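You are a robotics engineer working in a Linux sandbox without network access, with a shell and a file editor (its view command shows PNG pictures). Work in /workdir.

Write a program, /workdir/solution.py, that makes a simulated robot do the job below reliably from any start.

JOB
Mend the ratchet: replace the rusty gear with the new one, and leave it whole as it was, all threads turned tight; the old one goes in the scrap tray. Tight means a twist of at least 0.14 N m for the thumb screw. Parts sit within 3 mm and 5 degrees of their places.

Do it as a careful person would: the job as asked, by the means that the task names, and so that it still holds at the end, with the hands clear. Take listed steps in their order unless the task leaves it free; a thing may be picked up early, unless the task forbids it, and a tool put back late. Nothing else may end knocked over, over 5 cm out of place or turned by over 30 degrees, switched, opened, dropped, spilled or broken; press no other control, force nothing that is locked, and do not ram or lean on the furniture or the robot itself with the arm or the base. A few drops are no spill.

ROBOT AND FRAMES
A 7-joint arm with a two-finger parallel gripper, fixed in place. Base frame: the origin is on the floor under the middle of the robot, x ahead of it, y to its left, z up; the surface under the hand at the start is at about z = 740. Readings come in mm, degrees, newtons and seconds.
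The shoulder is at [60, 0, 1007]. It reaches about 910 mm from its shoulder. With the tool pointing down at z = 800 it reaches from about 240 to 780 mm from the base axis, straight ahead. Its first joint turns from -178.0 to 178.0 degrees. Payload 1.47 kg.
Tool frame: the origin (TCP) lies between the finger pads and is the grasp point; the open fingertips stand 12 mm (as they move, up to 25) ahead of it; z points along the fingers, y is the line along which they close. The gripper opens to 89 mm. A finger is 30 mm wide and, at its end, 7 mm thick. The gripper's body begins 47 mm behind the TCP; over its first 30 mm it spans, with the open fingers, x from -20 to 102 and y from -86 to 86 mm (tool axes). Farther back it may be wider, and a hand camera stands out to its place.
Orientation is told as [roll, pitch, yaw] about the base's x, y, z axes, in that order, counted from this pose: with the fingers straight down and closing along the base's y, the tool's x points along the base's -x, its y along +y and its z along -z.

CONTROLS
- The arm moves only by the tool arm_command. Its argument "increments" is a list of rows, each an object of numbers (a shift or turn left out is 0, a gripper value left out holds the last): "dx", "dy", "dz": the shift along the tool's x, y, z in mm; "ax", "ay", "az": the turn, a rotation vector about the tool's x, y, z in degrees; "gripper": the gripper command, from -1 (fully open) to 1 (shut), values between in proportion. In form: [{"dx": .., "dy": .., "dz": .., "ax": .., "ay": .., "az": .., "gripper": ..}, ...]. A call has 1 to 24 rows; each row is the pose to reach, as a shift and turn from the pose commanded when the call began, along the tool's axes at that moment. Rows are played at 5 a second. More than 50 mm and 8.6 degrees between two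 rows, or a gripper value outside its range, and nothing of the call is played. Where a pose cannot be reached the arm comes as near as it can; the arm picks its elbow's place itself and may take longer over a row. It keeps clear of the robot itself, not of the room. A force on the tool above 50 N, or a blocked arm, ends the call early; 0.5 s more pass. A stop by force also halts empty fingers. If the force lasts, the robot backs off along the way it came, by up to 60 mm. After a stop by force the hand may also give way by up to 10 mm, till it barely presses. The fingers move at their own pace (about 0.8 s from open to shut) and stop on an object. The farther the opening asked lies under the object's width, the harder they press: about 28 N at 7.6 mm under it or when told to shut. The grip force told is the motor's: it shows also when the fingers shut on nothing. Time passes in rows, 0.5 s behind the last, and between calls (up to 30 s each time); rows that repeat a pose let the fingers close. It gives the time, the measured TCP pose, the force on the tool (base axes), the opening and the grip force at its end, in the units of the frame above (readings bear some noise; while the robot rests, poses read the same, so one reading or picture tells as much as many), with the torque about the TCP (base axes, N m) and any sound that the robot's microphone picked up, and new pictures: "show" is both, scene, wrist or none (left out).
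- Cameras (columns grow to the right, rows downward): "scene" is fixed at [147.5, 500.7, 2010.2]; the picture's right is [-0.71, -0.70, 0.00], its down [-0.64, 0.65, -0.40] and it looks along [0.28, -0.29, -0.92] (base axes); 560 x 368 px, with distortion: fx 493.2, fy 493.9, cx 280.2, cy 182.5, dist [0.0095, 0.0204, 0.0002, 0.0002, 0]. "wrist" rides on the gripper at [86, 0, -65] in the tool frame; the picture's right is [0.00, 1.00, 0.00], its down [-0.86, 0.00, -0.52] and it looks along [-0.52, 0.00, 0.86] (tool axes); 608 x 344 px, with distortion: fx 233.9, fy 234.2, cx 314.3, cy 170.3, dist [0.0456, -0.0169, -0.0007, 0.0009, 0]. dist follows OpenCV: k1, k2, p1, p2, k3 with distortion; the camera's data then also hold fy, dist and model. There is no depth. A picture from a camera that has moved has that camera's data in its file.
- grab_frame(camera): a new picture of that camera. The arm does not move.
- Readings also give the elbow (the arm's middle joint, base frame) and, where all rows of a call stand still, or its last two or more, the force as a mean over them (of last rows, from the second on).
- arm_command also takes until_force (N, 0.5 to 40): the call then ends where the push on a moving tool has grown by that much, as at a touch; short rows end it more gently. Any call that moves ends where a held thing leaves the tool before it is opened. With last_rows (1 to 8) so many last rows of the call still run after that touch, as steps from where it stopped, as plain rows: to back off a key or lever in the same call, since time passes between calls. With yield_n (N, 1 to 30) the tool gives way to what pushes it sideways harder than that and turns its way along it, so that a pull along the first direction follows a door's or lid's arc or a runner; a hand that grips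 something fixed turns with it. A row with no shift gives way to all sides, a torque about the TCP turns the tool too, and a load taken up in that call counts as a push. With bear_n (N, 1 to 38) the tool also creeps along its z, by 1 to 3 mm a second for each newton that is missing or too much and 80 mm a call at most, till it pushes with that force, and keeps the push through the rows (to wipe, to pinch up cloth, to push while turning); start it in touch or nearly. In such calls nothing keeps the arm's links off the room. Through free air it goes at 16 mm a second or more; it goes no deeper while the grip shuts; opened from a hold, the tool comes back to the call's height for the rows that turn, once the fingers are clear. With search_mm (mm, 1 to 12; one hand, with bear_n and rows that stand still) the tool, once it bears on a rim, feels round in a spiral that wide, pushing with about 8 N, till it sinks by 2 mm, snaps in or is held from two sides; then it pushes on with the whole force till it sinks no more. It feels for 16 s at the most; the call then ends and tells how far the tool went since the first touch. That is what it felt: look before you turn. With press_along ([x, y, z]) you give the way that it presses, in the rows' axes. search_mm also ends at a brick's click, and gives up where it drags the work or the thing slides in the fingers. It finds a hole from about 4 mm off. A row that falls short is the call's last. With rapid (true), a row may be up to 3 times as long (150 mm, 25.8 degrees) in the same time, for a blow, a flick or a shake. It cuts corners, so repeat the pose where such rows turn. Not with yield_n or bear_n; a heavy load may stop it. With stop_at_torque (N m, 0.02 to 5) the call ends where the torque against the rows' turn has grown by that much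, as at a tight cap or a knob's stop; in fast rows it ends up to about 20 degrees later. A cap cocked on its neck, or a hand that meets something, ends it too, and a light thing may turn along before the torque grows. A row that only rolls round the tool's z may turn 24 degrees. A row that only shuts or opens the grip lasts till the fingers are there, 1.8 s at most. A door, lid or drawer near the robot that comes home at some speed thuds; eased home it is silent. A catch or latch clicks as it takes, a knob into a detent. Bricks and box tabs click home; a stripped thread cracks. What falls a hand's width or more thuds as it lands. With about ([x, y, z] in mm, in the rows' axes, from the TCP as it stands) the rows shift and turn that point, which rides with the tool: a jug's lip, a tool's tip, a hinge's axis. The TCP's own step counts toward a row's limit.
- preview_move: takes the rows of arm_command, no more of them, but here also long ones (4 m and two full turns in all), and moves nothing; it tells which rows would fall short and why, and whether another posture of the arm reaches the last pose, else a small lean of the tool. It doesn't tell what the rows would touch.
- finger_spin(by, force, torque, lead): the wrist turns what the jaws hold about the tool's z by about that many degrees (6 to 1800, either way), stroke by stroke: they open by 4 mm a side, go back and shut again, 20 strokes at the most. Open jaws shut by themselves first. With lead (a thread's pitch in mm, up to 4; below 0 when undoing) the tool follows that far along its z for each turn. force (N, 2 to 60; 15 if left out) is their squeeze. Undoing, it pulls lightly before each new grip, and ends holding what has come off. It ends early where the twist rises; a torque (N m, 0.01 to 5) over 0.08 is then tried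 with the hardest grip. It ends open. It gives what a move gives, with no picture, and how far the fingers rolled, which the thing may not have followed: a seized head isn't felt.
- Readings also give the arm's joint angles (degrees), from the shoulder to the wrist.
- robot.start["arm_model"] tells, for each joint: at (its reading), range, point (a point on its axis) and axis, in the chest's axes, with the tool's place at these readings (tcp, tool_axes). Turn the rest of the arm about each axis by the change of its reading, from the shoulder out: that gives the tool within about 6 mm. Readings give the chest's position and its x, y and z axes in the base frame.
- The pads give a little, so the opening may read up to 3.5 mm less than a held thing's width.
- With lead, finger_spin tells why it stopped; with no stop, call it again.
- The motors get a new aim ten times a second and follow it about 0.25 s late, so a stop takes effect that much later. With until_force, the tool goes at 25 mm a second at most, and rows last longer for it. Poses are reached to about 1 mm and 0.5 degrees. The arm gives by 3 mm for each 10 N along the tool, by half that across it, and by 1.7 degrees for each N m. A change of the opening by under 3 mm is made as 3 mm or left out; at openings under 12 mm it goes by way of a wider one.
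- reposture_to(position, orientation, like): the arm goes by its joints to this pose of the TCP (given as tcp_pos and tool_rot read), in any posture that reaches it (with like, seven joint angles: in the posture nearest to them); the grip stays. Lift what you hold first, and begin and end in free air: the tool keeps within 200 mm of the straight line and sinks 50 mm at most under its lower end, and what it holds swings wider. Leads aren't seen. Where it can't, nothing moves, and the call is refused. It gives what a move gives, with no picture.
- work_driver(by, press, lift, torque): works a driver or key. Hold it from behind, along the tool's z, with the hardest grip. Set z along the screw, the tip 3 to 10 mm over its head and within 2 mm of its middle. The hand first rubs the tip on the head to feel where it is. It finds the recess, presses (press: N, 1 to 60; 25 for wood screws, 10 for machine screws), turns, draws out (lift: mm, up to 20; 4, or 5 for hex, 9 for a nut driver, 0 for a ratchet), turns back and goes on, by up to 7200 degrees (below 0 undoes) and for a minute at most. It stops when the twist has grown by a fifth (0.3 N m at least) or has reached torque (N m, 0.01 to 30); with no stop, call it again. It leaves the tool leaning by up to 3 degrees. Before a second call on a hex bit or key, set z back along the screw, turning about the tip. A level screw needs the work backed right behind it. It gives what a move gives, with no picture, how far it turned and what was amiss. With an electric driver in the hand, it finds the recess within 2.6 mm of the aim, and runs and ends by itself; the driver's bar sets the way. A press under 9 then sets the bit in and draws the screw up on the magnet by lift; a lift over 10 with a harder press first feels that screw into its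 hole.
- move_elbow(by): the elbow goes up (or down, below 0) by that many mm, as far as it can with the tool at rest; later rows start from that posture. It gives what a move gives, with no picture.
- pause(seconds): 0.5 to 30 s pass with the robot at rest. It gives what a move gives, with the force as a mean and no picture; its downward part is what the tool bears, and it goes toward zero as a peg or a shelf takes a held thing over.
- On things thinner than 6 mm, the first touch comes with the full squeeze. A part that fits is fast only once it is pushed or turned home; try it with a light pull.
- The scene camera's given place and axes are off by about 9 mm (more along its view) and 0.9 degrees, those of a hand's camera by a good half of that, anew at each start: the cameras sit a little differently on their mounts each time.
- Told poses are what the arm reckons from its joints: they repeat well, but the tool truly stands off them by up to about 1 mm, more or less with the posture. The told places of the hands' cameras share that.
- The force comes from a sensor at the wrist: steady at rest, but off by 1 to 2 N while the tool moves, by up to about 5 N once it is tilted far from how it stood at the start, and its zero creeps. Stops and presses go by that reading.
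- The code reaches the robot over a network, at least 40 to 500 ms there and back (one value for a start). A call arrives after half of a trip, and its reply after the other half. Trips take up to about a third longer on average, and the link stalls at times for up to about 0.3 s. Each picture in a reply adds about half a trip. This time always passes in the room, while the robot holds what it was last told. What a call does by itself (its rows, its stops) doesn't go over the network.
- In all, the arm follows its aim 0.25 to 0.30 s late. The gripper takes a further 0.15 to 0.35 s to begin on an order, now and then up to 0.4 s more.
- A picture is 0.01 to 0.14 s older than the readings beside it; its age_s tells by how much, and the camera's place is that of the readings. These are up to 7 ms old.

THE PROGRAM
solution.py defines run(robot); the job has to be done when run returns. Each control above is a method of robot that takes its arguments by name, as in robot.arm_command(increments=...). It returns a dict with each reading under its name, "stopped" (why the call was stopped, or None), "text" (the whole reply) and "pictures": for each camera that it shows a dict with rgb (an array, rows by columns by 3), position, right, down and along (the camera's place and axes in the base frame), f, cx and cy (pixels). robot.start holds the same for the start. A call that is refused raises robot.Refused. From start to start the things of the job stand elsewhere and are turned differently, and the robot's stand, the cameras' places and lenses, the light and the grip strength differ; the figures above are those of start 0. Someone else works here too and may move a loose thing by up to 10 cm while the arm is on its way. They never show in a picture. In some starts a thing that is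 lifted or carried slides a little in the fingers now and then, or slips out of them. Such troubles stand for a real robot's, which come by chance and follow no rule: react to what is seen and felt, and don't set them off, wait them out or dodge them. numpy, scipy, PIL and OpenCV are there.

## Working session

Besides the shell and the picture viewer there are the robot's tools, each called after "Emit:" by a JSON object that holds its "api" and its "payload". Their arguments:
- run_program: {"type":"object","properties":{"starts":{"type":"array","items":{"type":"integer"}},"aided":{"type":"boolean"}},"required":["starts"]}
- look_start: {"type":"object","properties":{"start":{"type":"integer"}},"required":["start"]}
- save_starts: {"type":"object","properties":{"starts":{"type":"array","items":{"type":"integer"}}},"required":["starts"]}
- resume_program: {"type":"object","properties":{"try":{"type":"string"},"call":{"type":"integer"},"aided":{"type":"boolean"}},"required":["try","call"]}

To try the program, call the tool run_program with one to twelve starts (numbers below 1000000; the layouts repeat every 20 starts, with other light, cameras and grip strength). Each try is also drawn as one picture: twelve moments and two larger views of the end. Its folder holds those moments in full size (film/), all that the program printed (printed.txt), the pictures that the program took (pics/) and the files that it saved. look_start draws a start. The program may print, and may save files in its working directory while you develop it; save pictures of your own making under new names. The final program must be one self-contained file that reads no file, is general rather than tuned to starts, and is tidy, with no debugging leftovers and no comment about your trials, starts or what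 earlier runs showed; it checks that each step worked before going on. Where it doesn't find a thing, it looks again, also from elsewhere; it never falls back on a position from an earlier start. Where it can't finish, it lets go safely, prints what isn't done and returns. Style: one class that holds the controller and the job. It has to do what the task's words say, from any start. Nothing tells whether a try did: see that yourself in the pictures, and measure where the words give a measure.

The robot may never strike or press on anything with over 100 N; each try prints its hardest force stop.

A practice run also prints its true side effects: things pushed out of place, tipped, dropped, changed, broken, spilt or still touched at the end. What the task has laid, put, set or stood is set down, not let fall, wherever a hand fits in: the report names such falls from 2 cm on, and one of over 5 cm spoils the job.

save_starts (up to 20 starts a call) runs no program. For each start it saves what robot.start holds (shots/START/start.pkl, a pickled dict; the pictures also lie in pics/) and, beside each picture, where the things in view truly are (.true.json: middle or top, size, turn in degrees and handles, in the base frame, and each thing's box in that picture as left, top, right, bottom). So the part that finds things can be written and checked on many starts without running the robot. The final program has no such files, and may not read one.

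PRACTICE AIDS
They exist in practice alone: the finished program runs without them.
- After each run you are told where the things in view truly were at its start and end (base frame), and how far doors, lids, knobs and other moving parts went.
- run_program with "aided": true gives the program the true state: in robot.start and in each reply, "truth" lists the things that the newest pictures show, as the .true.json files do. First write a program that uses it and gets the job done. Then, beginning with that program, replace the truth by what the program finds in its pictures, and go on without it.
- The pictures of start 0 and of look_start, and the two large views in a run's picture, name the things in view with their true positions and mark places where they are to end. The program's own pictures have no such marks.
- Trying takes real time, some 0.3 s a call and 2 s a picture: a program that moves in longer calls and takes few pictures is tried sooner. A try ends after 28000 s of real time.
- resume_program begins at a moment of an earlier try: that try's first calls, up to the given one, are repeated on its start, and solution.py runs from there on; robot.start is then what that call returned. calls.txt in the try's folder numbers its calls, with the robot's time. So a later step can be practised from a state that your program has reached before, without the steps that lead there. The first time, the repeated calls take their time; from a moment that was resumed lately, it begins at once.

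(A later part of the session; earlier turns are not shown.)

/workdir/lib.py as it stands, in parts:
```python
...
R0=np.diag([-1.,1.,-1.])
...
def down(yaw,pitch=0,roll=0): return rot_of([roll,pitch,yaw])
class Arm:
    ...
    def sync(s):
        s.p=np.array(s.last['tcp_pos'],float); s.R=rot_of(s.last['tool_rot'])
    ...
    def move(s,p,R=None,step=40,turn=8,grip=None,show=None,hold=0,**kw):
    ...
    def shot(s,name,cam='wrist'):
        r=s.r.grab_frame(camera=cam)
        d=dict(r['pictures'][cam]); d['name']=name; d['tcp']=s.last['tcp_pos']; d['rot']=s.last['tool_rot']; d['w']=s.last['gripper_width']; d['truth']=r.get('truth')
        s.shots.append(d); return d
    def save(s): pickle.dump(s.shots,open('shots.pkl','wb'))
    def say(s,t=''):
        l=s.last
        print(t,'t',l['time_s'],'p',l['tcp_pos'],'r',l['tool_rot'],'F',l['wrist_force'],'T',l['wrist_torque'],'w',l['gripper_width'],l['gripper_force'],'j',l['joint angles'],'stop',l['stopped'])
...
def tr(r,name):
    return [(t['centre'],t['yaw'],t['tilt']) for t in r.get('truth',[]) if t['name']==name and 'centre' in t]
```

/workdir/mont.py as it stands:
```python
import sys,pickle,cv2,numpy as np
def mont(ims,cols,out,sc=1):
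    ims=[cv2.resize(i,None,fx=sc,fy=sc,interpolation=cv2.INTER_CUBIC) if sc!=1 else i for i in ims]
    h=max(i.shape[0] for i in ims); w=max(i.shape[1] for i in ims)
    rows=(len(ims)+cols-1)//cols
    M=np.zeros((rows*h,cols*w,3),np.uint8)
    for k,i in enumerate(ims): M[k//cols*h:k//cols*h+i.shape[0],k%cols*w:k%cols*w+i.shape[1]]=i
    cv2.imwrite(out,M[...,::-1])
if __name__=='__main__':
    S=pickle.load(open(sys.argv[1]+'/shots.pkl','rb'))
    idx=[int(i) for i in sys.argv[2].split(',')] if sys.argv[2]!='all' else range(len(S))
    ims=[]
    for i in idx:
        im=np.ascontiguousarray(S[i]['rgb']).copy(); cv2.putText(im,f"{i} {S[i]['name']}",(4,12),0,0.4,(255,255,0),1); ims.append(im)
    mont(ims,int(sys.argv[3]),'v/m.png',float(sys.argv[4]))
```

```bash
cd /workdir; sed 's/stopped in row.*//' runs/003_start0/printed.txt | grep -v '^STOP' | head -30 | cut -c1-200;  python3 mont.py runs/003_start0 all 2 1.3
```

```text
 t 1.8 p [450.2, 50.0, 999.6] r [0.0, 0.1, -0.1] F [-0.1, 0.3, -0.4] T [-0.04, -0.02, 0.0] w 88.8 0.1 j [53.7, -21.5, -40.9, 127.3, -14.7, 70.0, -159.8] stop None
repost t 7.6 p [449.9, -0.2, 949.9] r [0.0, 0.3, 90.0] F [-0.2, 0.0, -0.1] T [0.0, -0.03, -0.01] w 88.8 0.0 j [-5.1, -14.2, 4.9, 134.7, 1.1, 59.4, 89.1] stop None
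time_s: 7.6
tcp_pos: [449.9, -0.2, 949.9]
tool_rot: [0.0, 0.3, 90.0]
wrist_force: [-0.2, 0.0, -0.1]
wrist_torque: [0.0, -0.03, -0.01]
gripper_width: 88.8
gripper_force: 0.0
joint angles: [-5.1, -14.2, 4.9, 134.7, 1.1, 59.4, 89.1]
elbow: [39.0, 5.9, 1304.0]
chest position: [0.1, 0.0, 1007.0]
chest axes: [[1.0, 0.0, 0.0], [0.0, 1.0, 0.0], [0.0, 0.0, 1.0]]
w t 9.9 p [429.8, 1.1, 790.4] r [-0.1, -0.4, 90.0] F [-0.3, 0.1, -0.3] T [-0.01, -0.05, 0.0] w 88.8 0.0 j [-5.3, 1.3, 5.3, 149.6, 0.6, 29.0, 89.5] stop None
touch t 13.6 p [430.3, 1.3, 752.4] r [0.0, -0.4, 90.0] F [-0.4, -0.4, 0.9] T [0.0, 0.04, 0.01] w 88.8 0.4 j [-4.9, 8.6, 4.7, 149.7, -0.9, 21.6, 90.7] stop 
w t 15.2 p [429.3, -0.0, 789.8] r [-0.1, 0.0, 90.0] F [-0.3, -0.4, -0.6] T [0.06, -0.05, 0.0] w 60.0 0.0 j [-5.0, 1.3, 4.9, 149.7, -0.2, 28.9, 90.1] stop None
touch t 18.2 p [430.1, -0.0, 761.1] r [0.0, 0.0, 90.0] F [0.0, 0.2, 0.6] T [-0.04, -0.01, 0.01] w 60.0 0.4 j [-4.8, 6.9, 4.6, 149.8, -1.4, 23.3, 91.0] stop 
w t 19.7 p [429.6, 0.6, 789.9] r [0.0, 0.0, 90.0] F [-0.1, -0.1, -0.4] T [0.01, -0.01, 0.0] w 40.1 0.0 j [-4.8, 1.4, 4.8, 149.6, -0.2, 29.0, 90.2] stop None
touch t 22.6 p [429.7, -0.3, 764.2] r [0.0, 0.0, 90.0] F [0.0, 0.0, 0.5] T [0.01, 0.02, 0.01] w 40.1 0.0 j [-4.7, 6.2, 4.5, 149.9, -1.2, 23.9, 90.8] stop 
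w t 24.1 p [429.7, 0.4, 789.7] r [0.0, 0.0, 90.0] F [-0.3, 0.1, -0.2] T [-0.02, -0.04, 0.0] w 28.8 0.1 j [-4.6, 1.5, 4.7, 149.6, -0.2, 29.0, 90.2] stop None
touch t 26.9 p [430.5, 0.4, 765.1] r [0.0, 0.0, 90.0] F [-0.2, 0.1, 0.1] T [-0.02, -0.03, 0.0] w 28.8 0.1 j [-4.5, 6.2, 4.4, 149.7, -1.1, 24.1, 90.9] stop 
w t 28.4 p [429.2, 0.3, 789.4] r [0.0, 0.0, 90.0] F [-0.2, 0.0, -0.4] T [0.0, -0.03, 0.0] w 20.9 0.0 j [-4.5, 1.4, 4.5, 149.7, -0.2, 28.9, 90.2] stop None
touch t 31.2 p [429.8, 0.2, 765.2] r [0.0, 0.0, 90.0] F [-0.4, 0.0, 0.9] T [-0.01, -0.05, 0.0] w 20.9 0.1 j [-4.4, 6.0, 4.3, 149.8, -1.1, 24.2, 90.8] stop 
w t 32.7 p [429.3, -0.7, 790.0] r [0.0, 0.0, 90.0] F [-0.5, 0.0, -0.3] T [0.01, -0.08, -0.01] w 0.0 22.6 j [-4.5, 1.4, 4.3, 149.6, -0.2, 29.0, 90.1] stop None
touch t 35.6 p [429.8, -0.4, 764.4] r [0.0, 0.0, 90.0] F [-0.5, 0.2, 0.6] T [-0.03, -0.05, 0.0] w 0.0 23.2 j [-4.3, 6.2, 4.1, 149.8, -1.1, 24.0, 90.7] stop 
 t 39.1 p [630.1, 138.7, 879.7] r [0.1, 0.1, 90.0] F [0.1, 0.0, 0.2] T [0.01, -0.01, 0.0] w 34.1 0.1 j [5.9, 27.4, 9.4, 95.1, -5.2, 58.1, 107.0] stop None
 t 40.2 p [629.6, 138.3, 879.6] r [0.0, 0.0, 90.0] F [-0.1, 0.0, 0.0] T [0.0, -0.02, 0.0] w 34.1 0.1 j [5.8, 27.3, 9.4, 95.4, -5.1, 57.8, 106.9] stop None
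 t 41.4 p [629.6, 138.3, 879.5] r [0.0, 0.0, 90.0] F [-0.1, 0.0, -0.1] T [0.0, -0.03, -0.01] w 34.1 0.0 j [5.8, 27.3, 9.4, 95.4, -5.1, 57.8, 106.9] stop None
nudge t 42.4 p [629.6, 138.3, 879.5] r [0.0, 0.0, 90.0] F [-0.2, 0.0, 0.0] T [-0.01, -0.03, -0.01] w 34.1 0.1 j [5.8, 27.3, 9.4, 95.4, -5.1, 57.8, 106.9] stop None
nudge t 43.3 p [629.6, 138.3, 879.6] r [0.0, 0.0, 90.0] F [-0.1, 0.0, -0.1] T [0.0, -0.02, -0.01] w 34.1 0.1 j [5.8, 27.3, 9.4, 95.4, -5.1, 57.8, 106.9] stop None
```

View /workdir/v/m.png

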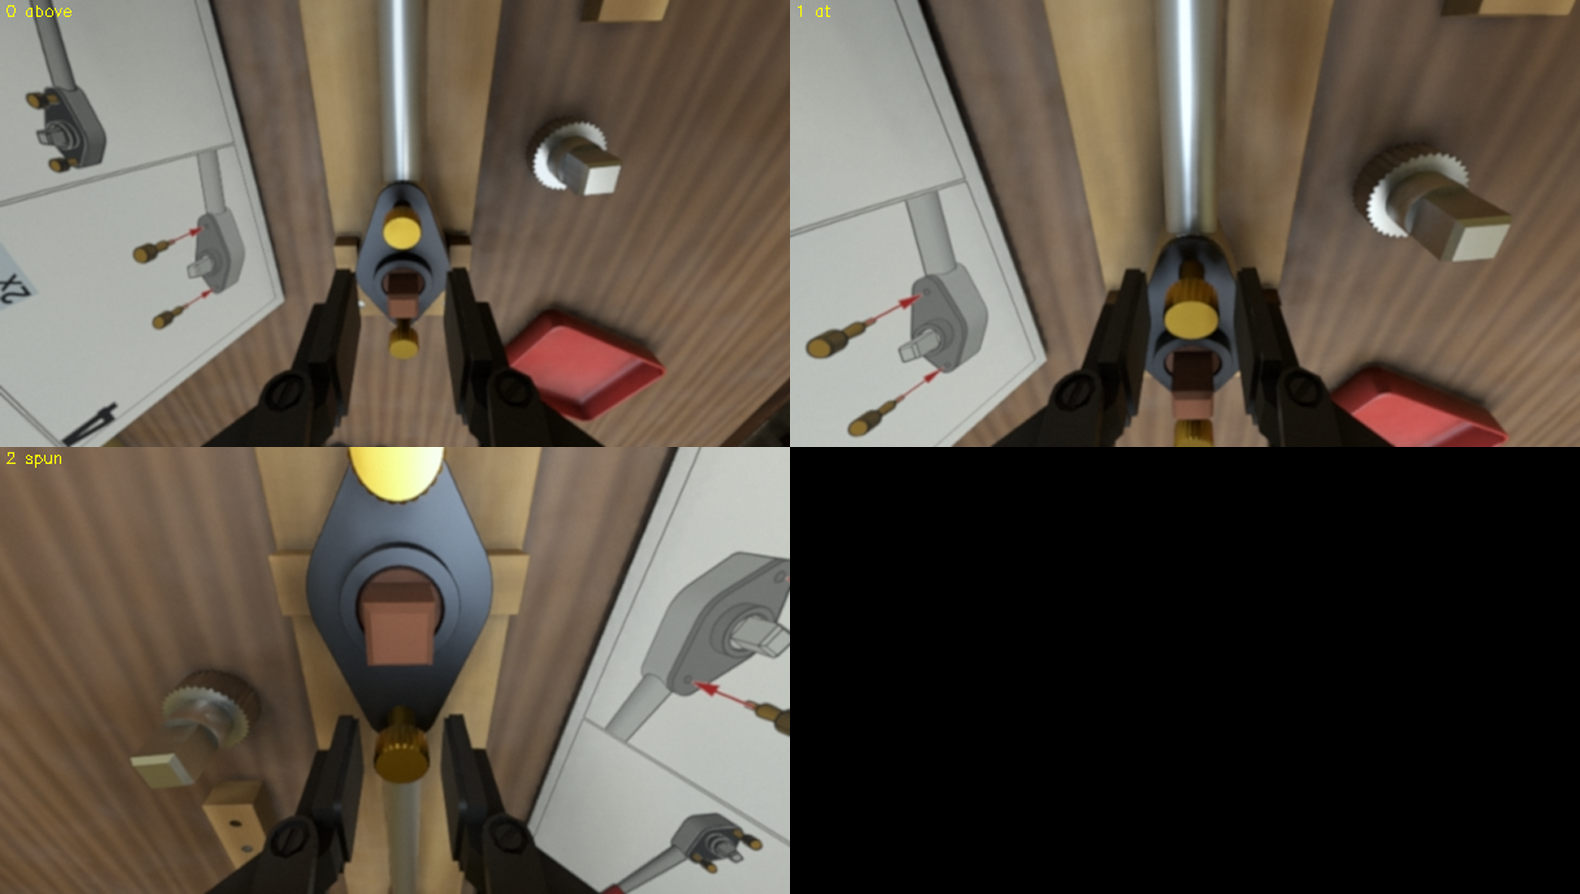

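```bash
cd /workdir; tail -3 runs/003_start0/calls.txt; cat > e3.py <<'EOF'
def brief(r):
    return ' | '.join(l for l in r['text'].split('\n') if not l.startswith(('chest','elbow')))
def run(robot):
    a=Arm(robot)
    for i in range(6):
        a.last=robot.finger_spin(by=-720,force=15,lead=-1.0); print(brief(a.last)); a.sync(); a.shot('spun'); print(tr(a.last,'thumb screw'))
        if a.last['gripper_force']>3: break
    a.move(a.p+[0,0,30],step=10); a.say(); a.shot('up'); print(tr(a.last,'thumb screw'))
    a.save()
EOF
cat lib.py e3.py > solution.py
```

```text
25 48.6 s grab_frame
26 73.4 s finger_spin
27 73.6 s grab_frame
```

Emit:
{"api": "resume_program", "payload": {"try": "runs/003_start0", "call": 26, "aided": true}}

```text
start 0: the program ran to its end; ended at 241 s after 8 calls; force stops 0; side effects: rt screw1 is still touched; picture: runs/004_start0/film.png
truly, at the start (base frame, mm): new gear middle [524.0, 116.0, 767.0], turned 5.0 degrees; cover plate middle [630.0, 183.0, 785.0], turned -90.0 degrees; thumb screw middle [630.0, 232.0, 791.0], turned -90.0 degrees; thumb screw middle [630.0, 138.0, 791.0], turned -90.0 degrees; rusty gear middle [630.0, 190.0, 786.0], turned -90.0 degrees; scrap tray top [462.0, 342.0, 744.0], turned 152.0 degrees; scrap tray middle [462.0, 342.0, 752.0], turned 152.0 degrees; ratchet body middle [630.0, 17.0, 765.0], turned -90.0 degrees
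truly, at the end (base frame, mm): new gear middle [524.0, 116.0, 767.0], turned 5.0 degrees; cover plate middle [630.0, 183.0, 785.0], turned -90.0 degrees; thumb screw middle [630.0, 232.0, 791.0], turned -90.0 degrees; thumb screw middle [629.0, 139.0, 832.0], turned 17.0 degrees; rusty gear middle [630.0, 190.0, 786.0], turned -90.0 degrees; scrap tray top [462.0, 342.0, 744.0], turned 152.0 degrees; ratchet body middle [630.0, 17.0, 765.0], turned -90.0 degrees; ratchet leaflet middle [826.0, 39.0, 873.0], turned -92.0 degrees; scrap tray middle [462.0, 342.0, 752.0], turned 152.0 degrees
time_s: 138.6 | tcp_pos: [629.7, 138.8, 825.9] | tool_rot: [0.4, -0.3, -90.1] | wrist_force: [-0.5, 0.2, -0.1] | mean force: [-0.38, 0.21, -0.11] | wrist_torque: [-0.03, -0.06, 0.0] | gripper_width: 31.7 | gripper_force: 0.0 | joint angles: [-5.7, 33.2, 23.0, 98.2, -16.4, 51.5, -65.7] | fingers rolled: -720.0 | strokes: 6
[([630.0, 232.0, 791.0], -90.0, 0), ([630.0, 138.0, 794.0], -91.0, 0)]
time_s: 203.8 | tcp_pos: [629.6, 138.2, 827.2] | tool_rot: [1.0, 0.0, -90.1] | wrist_force: [-0.2, 0.1, -0.2] | mean force: [-0.07, 0.11, -0.28] | wrist_torque: [-0.02, -0.03, 0.0] | gripper_width: 31.7 | gripper_force: 0.0 | joint angles: [-3.2, 32.0, 19.8, 99.2, -13.8, 50.2, -67.4] | fingers rolled: -720.0 | strokes: 6
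[([630.0, 232.0, 791.0], -90.0, 0), ([630.0, 138.0, 796.0], -92.0, 0)]
time_s: 239.1 | tcp_pos: [629.2, 138.3, 832.8] | tool_rot: [-0.1, -0.9, 20.0] | wrist_force: [-0.1, 0.0, -0.6] | wrist_torque: [0.0, -0.01, 0.01] | gripper_width: 20.9 | gripper_force: 28.4 | joint angles: [-19.1, 36.8, 39.6, 98.1, -28.0, 54.4, -168.7] | fingers rolled: -470.0 | strokes: 4 | stopped: it has come off its thread and is still held
[([630.0, 232.0, 791.0], -90.0, 0), ([630.0, 139.0, 802.0], 17.0, 1)]
 t 240.7 p [628.5, 138.2, 862.5] r [-0.1, -0.8, 20.0] F [-0.4, -0.3, -0.9] T [0.04, -0.06, 0.0] w 20.9 27.5 j [-20.0, 34.3, 41.1, 96.9, -26.0, 57.8, -170.0] stop None
[([630.0, 232.0, 791.0], -90.0, 0), ([629.0, 139.0, 832.0], 17.0, 1)]
```

```bash
cd /workdir; python3 mont.py runs/004_start0 2,3 2 1.5
```

```text
(no output)
```

View /workdir/v/m.png

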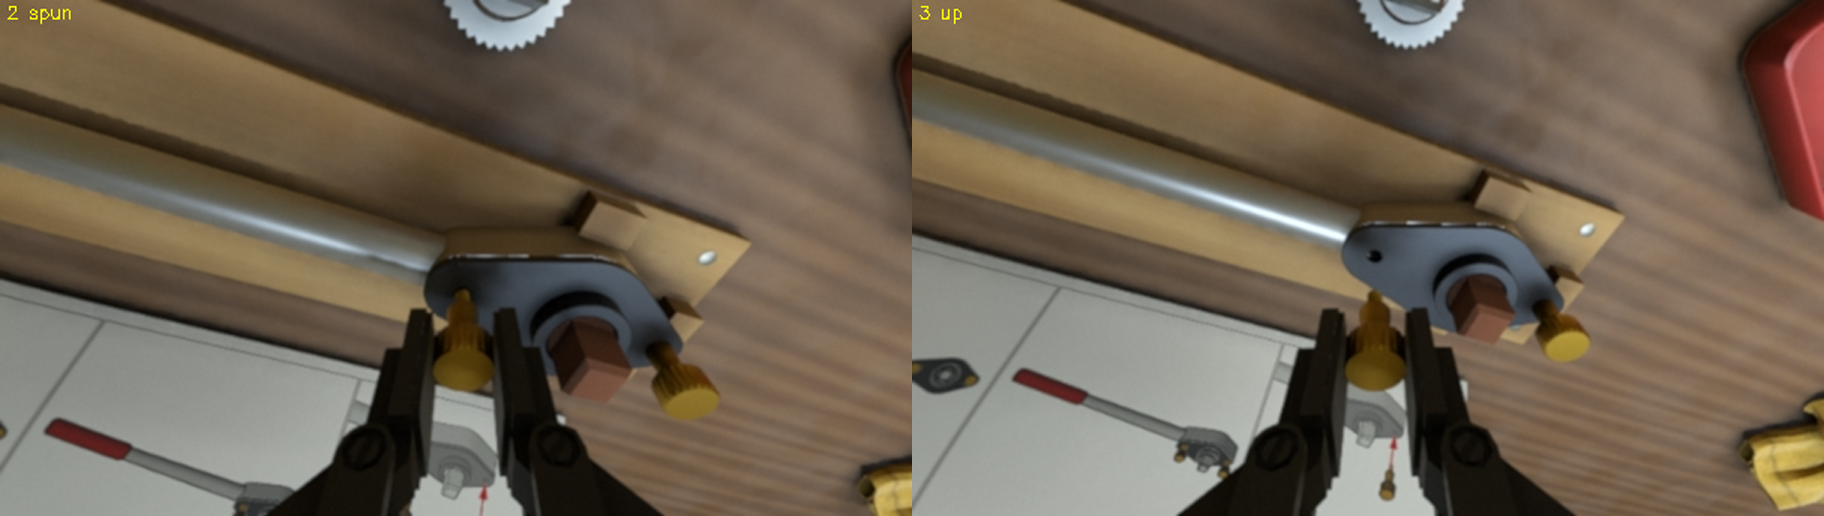

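```bash
cd /workdir; cat > cam.py <<'EOF'
import numpy as np, cv2
from scipy.spatial.transform import Rotation as Rot
class View:
    def __init__(s,pic,mount=np.zeros(6)):
        s.pic=pic; s.rgb=pic['rgb']
        R=np.array([pic['right'],pic['down'],pic['along']],float).T
        u,_,vt=np.linalg.svd(R); s.R0=u@vt; s.p0=np.array(pic['position'],float)
        s.K=np.array([[pic['f'],0,pic['cx']],[0,pic.get('fy',pic['f']),pic['cy']],[0,0,1.]]); s.D=np.array(pic['dist'],float)
        s.set(mount)
    def set(s,m):
        s.p=s.p0+s.R0@m[:3]; s.R=s.R0@Rot.from_rotvec(m[3:],degrees=True).as_matrix(); return s
    def proj(s,P):
        c=(np.asarray(P,float)-s.p)@s.R
        x=c[...,0]/c[...,2]; y=c[...,1]/c[...,2]; r=x*x+y*y
        k1,k2,p1,p2,k3=s.D; g=1+r*(k1+r*(k2+r*k3))
        u=x*g+2*p1*x*y+p2*(r+2*x*x); v=y*g+p1*(r+2*y*y)+2*p2*x*y
        bad=(c[...,2]<=1)|(r>2.6)
        return np.stack([np.where(bad,-1e4,u*s.K[0,0]+s.K[0,2]),np.where(bad,-1e4,v*s.K[1,1]+s.K[1,2])],-1)
    def at(s,uv,z):
        n=cv2.undistortPoints(np.array(uv,float).reshape(-1,1,2),s.K,s.D).reshape(-1,2)
        d=np.c_[n,np.ones(len(n))]@s.R.T
        return (s.p+d*((z-s.p[2])/d[:,2])[:,None]).squeeze()
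    def ortho(s,c,half,res,z):
        n=int(2*half/res); t=(np.arange(n)-(n-1)/2)*res
        X,Y=np.meshgrid(c[0]-t,c[1]-t,indexing='ij')
        uv=s.proj(np.stack([X,Y,np.full_like(X,z)],-1)).astype(np.float32)
        return cv2.remap(s.rgb,uv[...,0],uv[...,1],cv2.INTER_CUBIC)
EOF
python3 -c "
from cam import *
from mont import mont
import pickle,json
ims=[]
for s in range(20):
    d=pickle.load(open(f'shots/{s}/start.pkl','rb'))
    t=json.load(open(f'shots/{s}/pics/000_scene.true.json'))['things']
    g=[x for x in t if x['name']=='rusty gear'][0]['centre']
    ims.append(View(d['pictures']['wrist']).ortho([g[0]-30,g[1]-60],380,2,755))
mont(ims,5,'v/m.png')
"
```

```text
(no output)
```

View /workdir/v/m.png

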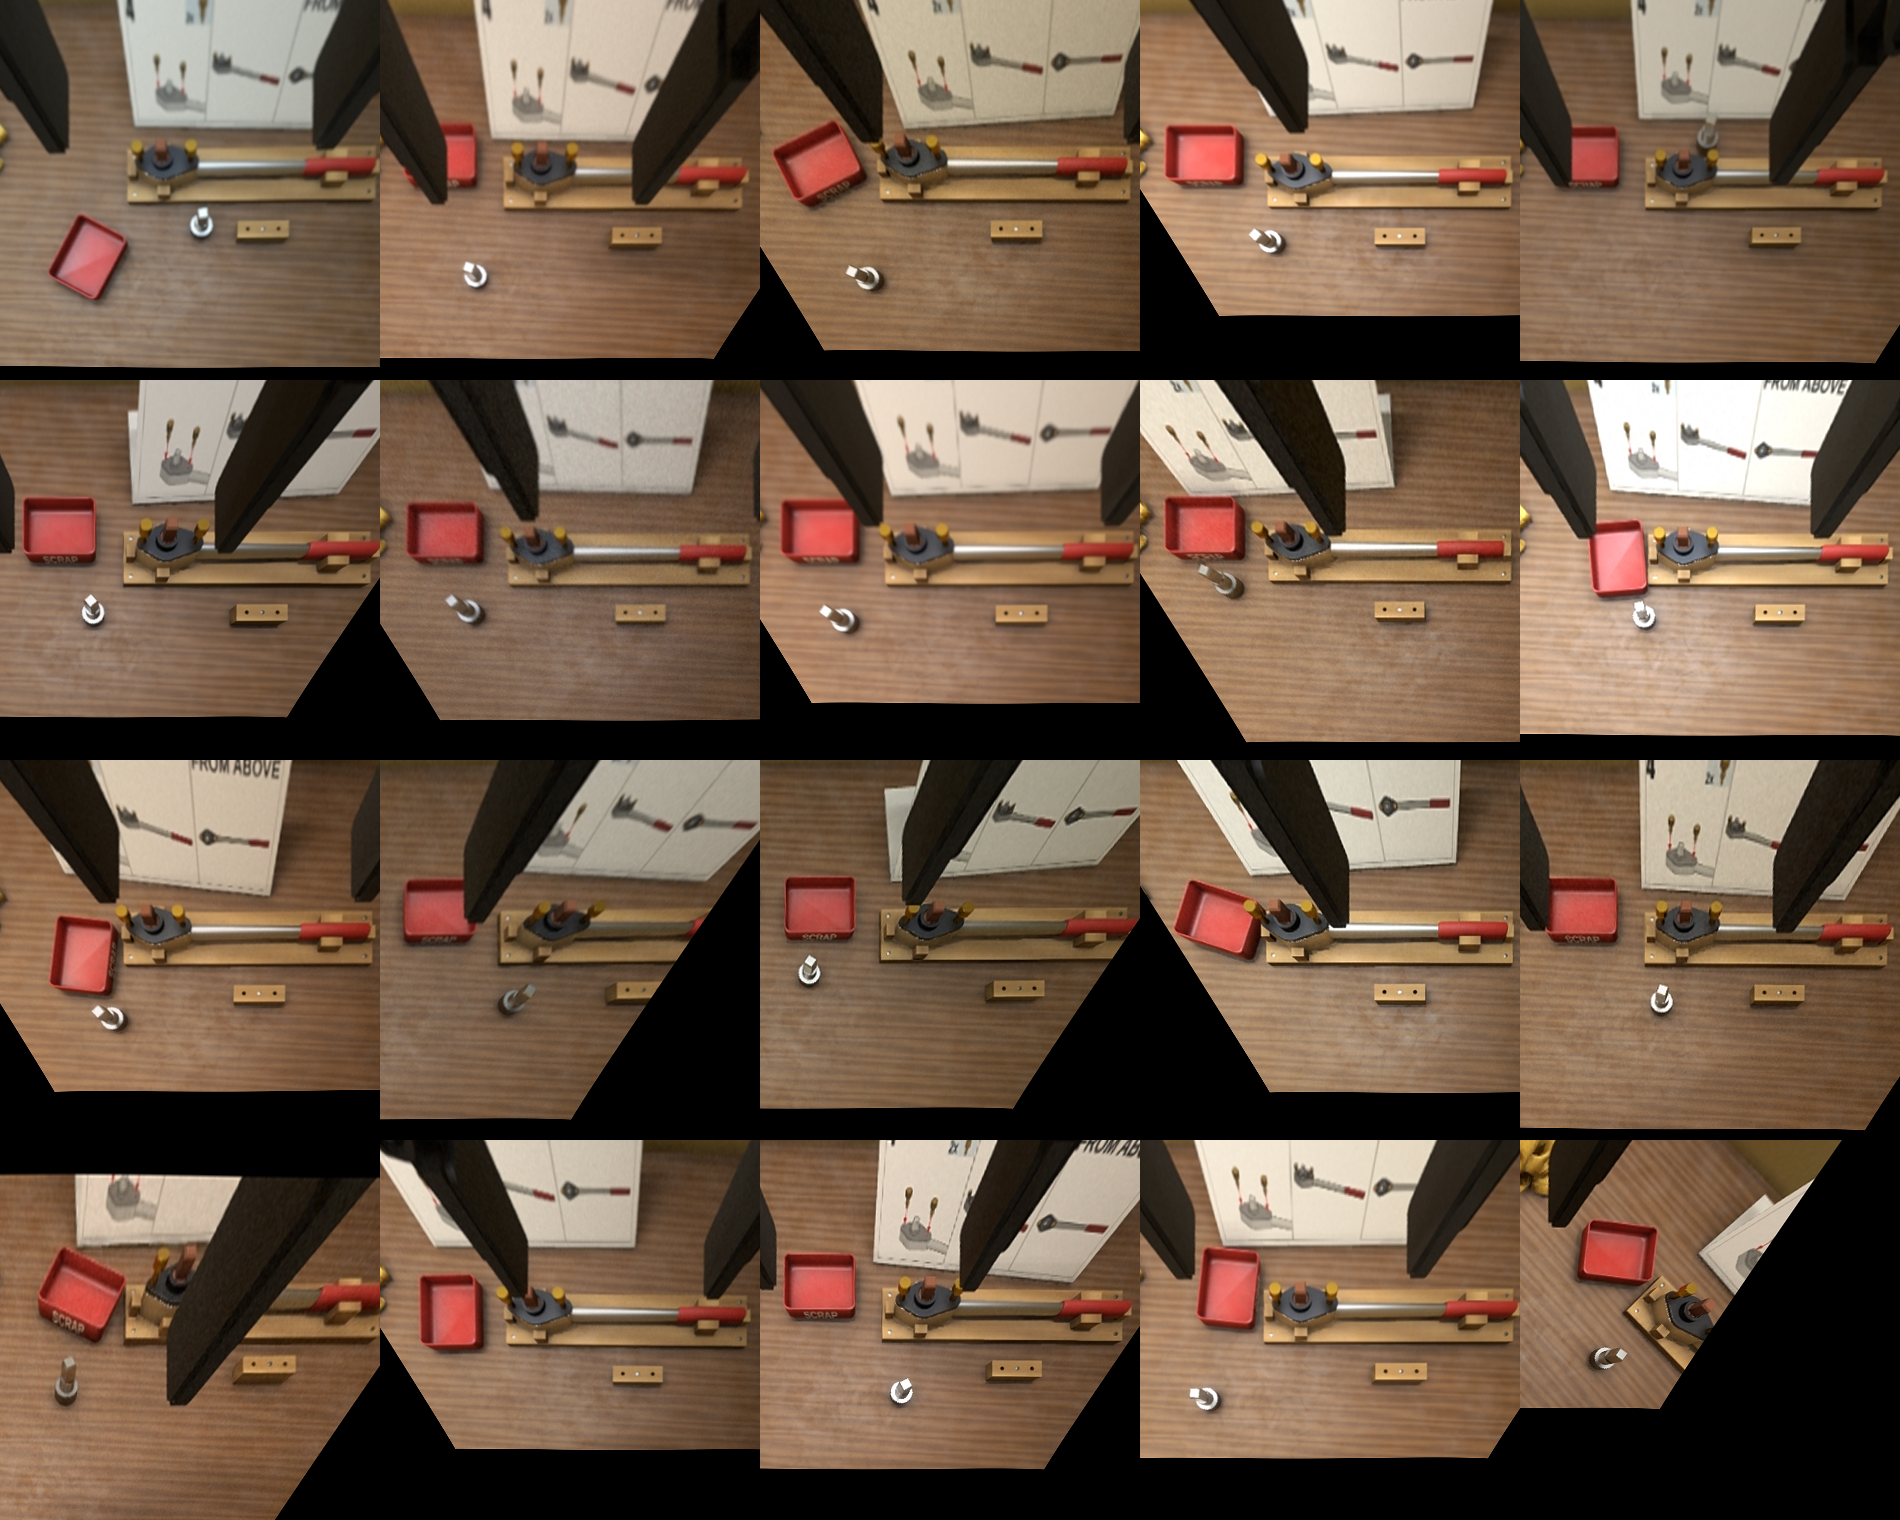

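```bash
cd /workdir; cat > e4.py <<'EOF'
def run(robot):
    a=Arm(robot)
    T=robot.start['truth']
    def get(n): return [t for t in T if t['name']==n and 'centre' in t]
    g=get('rusty gear')[0]; o=np.array(g['centre'][:2]); b=g['yaw']+90
    u=np.array([np.sin(np.radians(b)),-np.cos(np.radians(b))]); v=np.array([-u[1],u[0]])
    def P(uu,vv,z): return np.r_[o+u*uu+v*vv,z]
    az=np.degrees(np.arctan2(a.p[1],a.p[0]))
    p=P(0,-170,1050); az=np.degrees(np.arctan2(p[1],p[0]))
    a.last=robot.reposture_to(position=list(p),orientation=[0,0,b+90],like=[az,0,0,110,0,70,90+az-b]); a.sync(); a.say('repost')
    a.shot('survey'); a.shot('scene','scene')
    def go(p,yaw,name,pitch=0):
        R=down(b+yaw)@Rot.from_euler('y',pitch,degrees=True).as_matrix()
        a.move(p,R,hold=2); a.say(name); a.shot(name)
    go(P(100,-100,980),90,'survey2')
    go(P(200,-120,880),90,'holder')
    go(P(180,-120,815),90,'holder')
    go(P(200,-140,840),180,'holder')
    go(P(220,-120,815),270,'holder')
    go(P(200,-120,880),270,'holder')
    go(P(40,0,880),270,'head')
    go(P(70,0,850),270,'head')
    go(P(0,0,860),180,'head')
    go(P(-60,0,850),90,'head')
    go(P(-20,0,880),90,'head')
    go(P(52,0,850),90,'head')
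    n=np.array(get('new gear')[0]['centre'],float)
    go(np.r_[n[:2]-u*60,900],90,'gear')
    go(np.r_[n[:2]-u*60,850],90,'gear')
    go(np.r_[n[:2],850],90,'gear')
    a.shots[0]['truth0']=T
    a.save()
EOF
cat lib.py e4.py > solution.py
```

```text
(no output)
```

Emit:
{"api": "run_program", "payload": {"starts": [0,1,4,5,6,8,9,11,12,15,16,19], "aided": true}}

```text
start 0: the program ran to its end; ended at 43 s after 33 calls; force stops 0; side effects: none; picture: runs/005_start0/film.png
truly, at the start (base frame, mm): new gear middle [524.0, 116.0, 767.0], turned 5.0 degrees; cover plate middle [630.0, 183.0, 785.0], turned -90.0 degrees; thumb screw middle [630.0, 232.0, 791.0], turned -90.0 degrees; thumb screw middle [630.0, 138.0, 791.0], turned -90.0 degrees; rusty gear middle [630.0, 190.0, 786.0], turned -90.0 degrees; scrap tray top [462.0, 342.0, 744.0], turned 152.0 degrees; scrap tray middle [462.0, 342.0, 752.0], turned 152.0 degrees; ratchet body middle [630.0, 17.0, 765.0], turned -90.0 degrees
truly, at the end (base frame, mm): new gear middle [497.0, 164.0, 768.0], turned 3.0 degrees; cover plate middle [630.0, 183.0, 785.0], turned -90.0 degrees; thumb screw middle [630.0, 232.0, 791.0], turned -90.0 degrees; thumb screw middle [630.0, 138.0, 791.0], turned -90.0 degrees; rusty gear middle [630.0, 190.0, 786.0], turned -90.0 degrees; scrap tray top [462.0, 342.0, 744.0], turned 152.0 degrees; ratchet body middle [630.0, 17.0, 765.0], turned -90.0 degrees; scrap tray middle [462.0, 342.0, 752.0], turned 152.0 degrees; ratchet leaflet middle [826.0, 39.0, 873.0], turned -92.0 degrees
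15.5] stop None
survey2 t 8.3 p [530.1, 89.5, 979.3] r [-0.1, -0.3, 90.1] F [-0.5, 0.2, -0.3] T [-0.03, -0.08, 0.0] w 88.8 0.1 j [16.8, 1.1, -6.1, 113.7, 0.4, 65.1, 100.4] stop None
holder t 10.5 p [510.3, -9.5, 878.7] r [-0.1, -0.3, 90.1] F [0.0, 0.4, -0.1] T [-0.05, 0.0, 0.0] w 88.8 0.0 j [10.3, 3.0, -11.7, 129.1, 1.2, 47.9, 87.7] stop None
holder t 12.3 p [510.1, 10.7, 813.5] r [-0.1, -0.3, 90.1] F [-0.2, -0.1, 0.1] T [0.02, -0.04, 0.0] w 88.8 0.1 j [11.3, 10.6, -10.0, 132.3, 3.4, 37.2, 88.6] stop None
holder t 16.1 p [490.4, -9.9, 838.8] r [-0.3, -0.1, -180.0] F [0.0, 0.1, -0.3] T [-0.01, -0.01, 0.0] w 88.8 0.0 j [3.1, 4.1, -4.5, 135.3, 1.0, 40.6, -2.2] stop None
holder t 19.9 p [511.2, -29.3, 814.1] r [0.0, 0.1, -90.0] F [-0.3, 0.1, -0.1] T [-0.01, -0.04, 0.0] w 88.8 0.1 j [-5.0, 10.7, 1.3, 131.7, -0.3, 37.6, -93.6] stop None
holder t 21.8 p [510.5, -9.3, 878.8] r [0.0, 0.1, -90.0] F [-0.1, 0.3, -0.3] T [-0.04, -0.02, -0.01] w 88.8 0.0 j [-3.6, 3.0, 2.4, 128.9, -0.1, 48.0, -91.1] stop None
head t 24.1 p [630.3, 150.5, 879.8] r [0.1, 0.3, -90.0] F [-0.4, -0.1, 0.0] T [0.01, -0.05, 0.01] w 88.8 0.1 j [7.9, 27.7, 8.2, 94.7, -4.1, 57.8, -72.6] stop None
head t 26.0 p [630.2, 121.1, 849.6] r [0.1, 0.3, -90.0] F [-0.3, -0.2, 0.0] T [0.03, -0.04, 0.0] w 88.8 0.1 j [5.5, 28.6, 7.5, 98.5, -4.1, 53.0, -75.4] stop None
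head t 29.8 p [630.1, 190.5, 859.8] r [-0.2, 0.3, -179.8] F [-0.5, -0.1, -0.1] T [0.01, -0.08, -0.01] w 88.8 0.0 j [23.4, 31.1, -6.1, 92.7, 3.9, 56.2, 15.8] stop None
head t 33.6 p [629.6, 250.9, 850.5] r [-0.2, -0.3, 90.0] F [-0.3, 0.0, 0.1] T [0.01, -0.04, 0.0] w 88.8 0.1 j [40.3, 37.8, -21.8, 86.0, 15.7, 58.8, 104.5] stop None
head t 35.4 p [630.1, 210.5, 880.6] r [-0.2, -0.3, 90.0] F [-0.4, 0.2, -0.3] T [-0.02, -0.05, -0.01] w 88.8 0.0 j [38.5, 32.9, -23.3, 89.0, 14.5, 60.8, 101.4] stop None
head t 37.2 p [630.2, 138.5, 850.0] r [-0.2, -0.3, 90.0] F [-0.4, 0.1, -0.2] T [-0.01, -0.06, 0.0] w 88.8 0.1 j [33.7, 31.3, -24.1, 97.1, 15.4, 54.6, 93.8] stop None
gear t 39.4 p [524.1, 176.1, 899.8] r [-0.2, -0.3, 90.1] F [0.1, -0.1, 0.0] T [0.02, 0.01, 0.0] w 88.8 0.0 j [45.1, 10.0, -25.5, 117.5, 5.6, 53.2, 106.6] stop None
gear t 41.2 p [523.9, 176.5, 849.9] r [-0.2, -0.3, 90.1] F [0.0, 0.4, 0.0] T [-0.07, 0.01, -0.01] w 88.8 0.0 j [44.1, 14.8, -24.2, 120.6, 8.6, 45.9, 104.5] stop None
gear t 43.0 p [524.0, 116.6, 849.4] r [-0.2, -0.3, 90.0] F [-0.2, 0.2, -0.1] T [-0.03, -0.03, -0.01] w 88.8 0.1 j [39.9, 11.8, -26.5, 124.7, 7.8, 44.7, 98.2] stop None

start 1: the program ran to its end; ended at 41 s after 33 calls; force stops 0; side effects: none; picture: runs/005_start1/film.png
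truly, at the start (base frame, mm): new gear middle [484.0, 71.0, 767.0], turned 70.0 degrees; cover plate middle [680.0, -67.0, 785.0], turned -90.0 degrees; thumb screw middle [680.0, -18.0, 791.0], turned -90.0 degrees; thumb screw middle [680.0, -112.0, 791.0], turned -90.0 degrees; rusty gear middle [680.0, -60.0, 786.0], turned -90.0 degrees; scrap tray top [730.0, 140.0, 744.0], turned -90.0 degrees; ratchet body middle [680.0, -233.0, 765.0], turned -90.0 degrees
truly, at the end (base frame, mm): new gear middle [484.0, 71.0, 767.0], turned 70.0 degrees; cover plate middle [680.0, -67.0, 785.0], turned -90.0 degrees; thumb screw middle [680.0, -18.0, 791.0], turned -90.0 degrees; thumb screw middle [680.0, -112.0, 791.0], turned -90.0 degrees; rusty gear middle [680.0, -60.0, 786.0], turned -90.0 degrees; scrap tray top [730.0, 140.0, 744.0], turned -90.0 degrees; scrap tray middle [730.0, 140.0, 752.0], turned -90.0 degrees; ratchet body middle [680.0, -233.0, 765.0], turned -90.0 degrees; yellow t-shirt middle [723.0, 380.0, 772.0], its own corners (two of the hem, then the upper outer ends) [[644.0, 375.0, 741.0], [716.0, 384.0, 741.0], [772.0, 281.0, 741.0], [668.0, 456.0, 741.0]], the middle of its top edge [806.0, 357.0, 745.0], 20% lying open; ratchet leaflet middle [872.0, -170.0, 873.0], turned -91.0 degrees
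top None
survey2 t 7.5 p [580.8, -159.6, 980.0] r [0.0, 0.4, 90.1] F [-0.4, 0.1, -0.1] T [-0.03, -0.05, 0.0] w 88.7 0.2 j [-12.1, 13.9, -5.5, 97.5, 1.0, 68.6, 72.1] stop None
holder t 9.6 p [560.4, -260.7, 880.3] r [0.0, 0.4, 90.1] F [-0.1, 0.1, 0.0] T [-0.02, -0.02, 0.0] w 88.7 0.0 j [-22.3, 22.8, -5.8, 101.8, 2.3, 55.4, 60.9] stop None
holder t 11.2 p [560.3, -240.0, 815.2] r [0.1, 0.3, 90.1] F [-0.3, 0.1, 0.1] T [-0.01, -0.02, -0.01] w 88.7 0.1 j [-20.7, 26.9, -5.3, 107.4, 2.9, 45.8, 62.4] stop None
holder t 14.9 p [540.6, -260.1, 840.3] r [0.2, 0.1, -180.0] F [-0.5, 0.0, 0.1] T [0.0, -0.07, -0.01] w 88.7 0.1 j [-36.0, 23.2, 8.3, 108.7, -4.5, 48.3, -25.4] stop None
holder t 18.5 p [560.7, -280.4, 815.6] r [0.1, -0.3, -90.1] F [-0.6, 0.1, 0.0] T [-0.01, -0.09, -0.01] w 88.7 0.1 j [-49.8, 32.2, 23.7, 102.0, -16.7, 49.0, -108.3] stop None
holder t 20.1 p [560.4, -260.0, 880.5] r [0.0, -0.2, -90.0] F [-0.4, -0.2, -0.1] T [0.03, -0.07, 0.0] w 88.7 0.1 j [-50.0, 24.8, 26.1, 101.6, -13.0, 56.4, -108.7] stop None
head t 22.6 p [680.3, -100.2, 879.4] r [0.0, -0.2, -90.0] F [-0.4, -0.2, 0.0] T [0.02, -0.07, -0.01] w 88.7 0.0 j [-28.4, 38.2, 26.5, 81.7, -18.1, 64.3, -88.8] stop None
head t 24.2 p [679.9, -130.2, 849.4] r [0.0, -0.2, -90.1] F [-0.1, 0.1, 0.1] T [-0.01, -0.01, 0.01] w 88.7 0.1 j [-30.1, 41.1, 25.2, 81.8, -18.9, 61.2, -91.2] stop None
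head t 27.9 p [680.2, -60.5, 859.6] r [0.0, 0.1, 179.9] F [-0.3, -0.2, -0.3] T [0.03, -0.05, 0.0] w 88.7 0.0 j [-14.0, 36.0, 11.1, 85.2, -7.6, 59.5, -1.0] stop None
head t 31.5 p [680.8, -0.6, 849.0] r [-0.1, 0.1, 90.1] F [-0.5, -0.3, -0.2] T [0.05, -0.07, 0.0] w 88.7 0.1 j [4.0, 35.9, -5.1, 86.7, 3.5, 57.5, 87.8] stop None
head t 33.2 p [680.7, -40.2, 880.2] r [-0.1, 0.1, 90.1] F [-0.2, 0.0, 0.3] T [0.0, -0.03, 0.0] w 88.7 0.1 j [0.9, 34.1, -6.0, 84.3, 3.7, 61.7, 84.0] stop None
head t 34.8 p [680.3, -112.8, 850.3] r [0.0, 0.1, 90.1] F [-0.4, 0.2, -0.1] T [-0.03, -0.06, 0.01] w 88.7 0.2 j [-6.3, 37.8, -5.3, 83.3, 3.7, 59.0, 77.5] stop None
gear t 37.6 p [483.9, 130.4, 898.7] r [-0.1, 0.1, 90.1] F [0.0, -0.4, 0.1] T [0.05, -0.02, 0.0] w 88.7 0.1 j [14.3, -0.1, 2.8, 129.0, -0.1, 51.1, 107.1] stop None
gear t 39.3 p [484.0, 130.7, 848.6] r [-0.1, 0.1, 90.1] F [-0.2, -0.3, 0.0] T [0.04, -0.03, 0.01] w 88.7 0.1 j [14.3, 5.1, 2.9, 132.2, -0.5, 42.7, 107.4] stop None
gear t 40.9 p [484.6, 70.5, 849.1] r [-0.1, 0.1, 90.1] F [0.1, -0.3, -0.1] T [0.04, 0.01, 0.0] w 88.7 0.0 j [10.1, 2.7, -0.6, 135.0, -0.1, 42.2, 99.4] stop None

start 4: the program ran to its end; ended at 51 s after 33 calls; force stops 0; side effects: none; picture: runs/005_start4/film.png
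truly, at the start (base frame, mm): new gear middle [718.0, 36.0, 767.0], turned -22.0 degrees; cover plate middle [630.0, 83.0, 785.0], turned -90.0 degrees; thumb screw middle [630.0, 132.0, 791.0], turned -90.0 degrees; thumb screw middle [630.0, 38.0, 791.0], turned -90.0 degrees; rusty gear middle [630.0, 90.0, 786.0], turned -90.0 degrees; scrap tray top [680.0, 290.0, 744.0], turned -90.0 degrees; ratchet body middle [630.0, -83.0, 765.0], turned -90.0 degrees
truly, at the end (base frame, mm): new gear middle [718.0, 36.0, 767.0], turned -22.0 degrees; cover plate middle [630.0, 83.0, 785.0], turned -90.0 degrees; thumb screw middle [630.0, 132.0, 791.0], turned -90.0 degrees; thumb screw middle [630.0, 38.0, 791.0], turned -90.0 degrees; rusty gear middle [630.0, 90.0, 786.0], turned -90.0 degrees; scrap tray top [680.0, 290.0, 744.0], turned -90.0 degrees; ratchet body middle [630.0, -83.0, 765.0], turned -90.0 degrees; ratchet leaflet middle [869.0, -31.0, 873.0], turned -90.0 degrees; scrap tray middle [680.0, 290.0, 752.0], turned -90.0 degrees
, -0.1, 117.2, -0.1, 76.2, 102.8] stop None
survey2 t 8.9 p [529.6, -10.2, 979.9] r [-0.2, -0.4, 89.7] F [0.4, 0.7, -0.3] T [-0.1, 0.06, 0.0] w 88.9 0.1 j [6.5, -0.6, -7.9, 115.5, 0.3, 64.9, 88.8] stop None
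holder t 11.7 p [509.3, -110.1, 880.1] r [-0.2, -0.3, 89.7] F [0.1, 0.7, 0.2] T [-0.11, 0.0, 0.0] w 88.9 0.2 j [-0.3, 5.1, -13.9, 126.3, 2.1, 48.6, 74.8] stop None
holder t 14.0 p [509.4, -89.8, 815.0] r [-0.2, -0.3, 89.7] F [-0.1, 0.4, -0.3] T [-0.08, -0.01, 0.01] w 88.9 0.0 j [0.8, 11.7, -12.2, 130.5, 4.6, 38.0, 75.5] stop None
holder t 18.3 p [489.3, -109.5, 840.0] r [-0.2, 0.2, 179.8] F [0.1, 0.4, -0.3] T [-0.07, 0.01, 0.0] w 88.9 0.2 j [-8.5, 6.0, -5.9, 132.8, 1.2, 41.1, -15.1] stop None
holder t 22.6 p [509.9, -129.5, 814.9] r [0.1, 0.2, -90.1] F [0.0, 0.3, 0.4] T [-0.05, 0.0, 0.01] w 88.9 0.1 j [-17.8, 13.1, 1.7, 128.2, -0.3, 38.7, -105.8] stop None
holder t 25.0 p [509.5, -109.5, 880.2] r [0.1, 0.2, -90.2] F [0.6, 0.5, -0.2] T [-0.09, 0.09, 0.0] w 88.9 0.0 j [-16.5, 5.0, 2.7, 126.2, 0.0, 48.8, -103.6] stop None
head t 27.9 p [630.0, 50.3, 881.1] r [0.0, 0.3, -90.2] F [0.4, 0.3, 0.1] T [-0.06, 0.06, 0.0] w 88.9 0.1 j [-3.0, 24.4, 9.3, 99.4, -4.3, 56.5, -82.1] stop None
head t 30.2 p [629.9, 19.9, 850.9] r [0.0, 0.3, -90.2] F [0.2, 0.3, 0.3] T [-0.05, 0.01, 0.0] w 88.9 0.1 j [-5.4, 26.4, 8.3, 101.7, -4.4, 52.1, -85.0] stop None
head t 34.5 p [629.9, 90.2, 861.3] r [-0.2, 0.3, -179.9] F [0.0, 0.2, -0.1] T [-0.03, -0.01, 0.0] w 88.9 0.2 j [12.8, 26.4, -4.5, 99.7, 2.7, 53.7, 7.1] stop None
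head t 38.9 p [630.2, 149.8, 851.2] r [-0.2, -0.2, 90.0] F [0.1, 0.5, 0.1] T [-0.07, 0.01, 0.0] w 88.9 0.0 j [29.7, 30.7, -18.0, 96.3, 11.3, 54.5, 97.6] stop None
head t 41.2 p [629.9, 109.9, 881.4] r [-0.3, -0.2, 90.0] F [0.5, 0.8, 0.1] T [-0.12, 0.07, 0.0] w 88.9 0.0 j [27.3, 26.8, -19.4, 97.2, 10.4, 57.4, 94.2] stop None
head t 43.5 p [629.7, 38.3, 850.5] r [-0.3, -0.2, 90.0] F [0.1, 0.9, -0.4] T [-0.15, 0.0, 0.0] w 88.9 0.0 j [21.5, 27.6, -20.4, 101.6, 12.0, 52.6, 86.0] stop None
gear t 46.0 p [717.5, 96.2, 901.2] r [-0.3, -0.2, 90.0] F [-0.4, 0.5, 0.2] T [-0.08, -0.08, 0.0] w 88.9 0.0 j [19.1, 44.2, -17.9, 65.7, 13.3, 71.7, 91.9] stop None
gear t 48.3 p [718.0, 96.3, 851.4] r [-0.2, -0.2, 90.0] F [0.1, 0.4, 0.1] T [-0.05, 0.01, 0.01] w 88.9 0.1 j [19.3, 46.7, -17.3, 69.9, 14.0, 65.2, 91.3] stop None
gear t 50.6 p [717.9, 36.2, 850.7] r [-0.3, -0.2, 90.0] F [0.0, 0.5, 0.3] T [-0.09, -0.01, 0.0] w 88.9 0.0 j [14.9, 45.2, -17.9, 72.6, 14.3, 64.1, 85.8] stop None

start 5: the program ran to its end; ended at 47 s after 33 calls; force stops 0; side effects: none; picture: runs/005_start5/film.png
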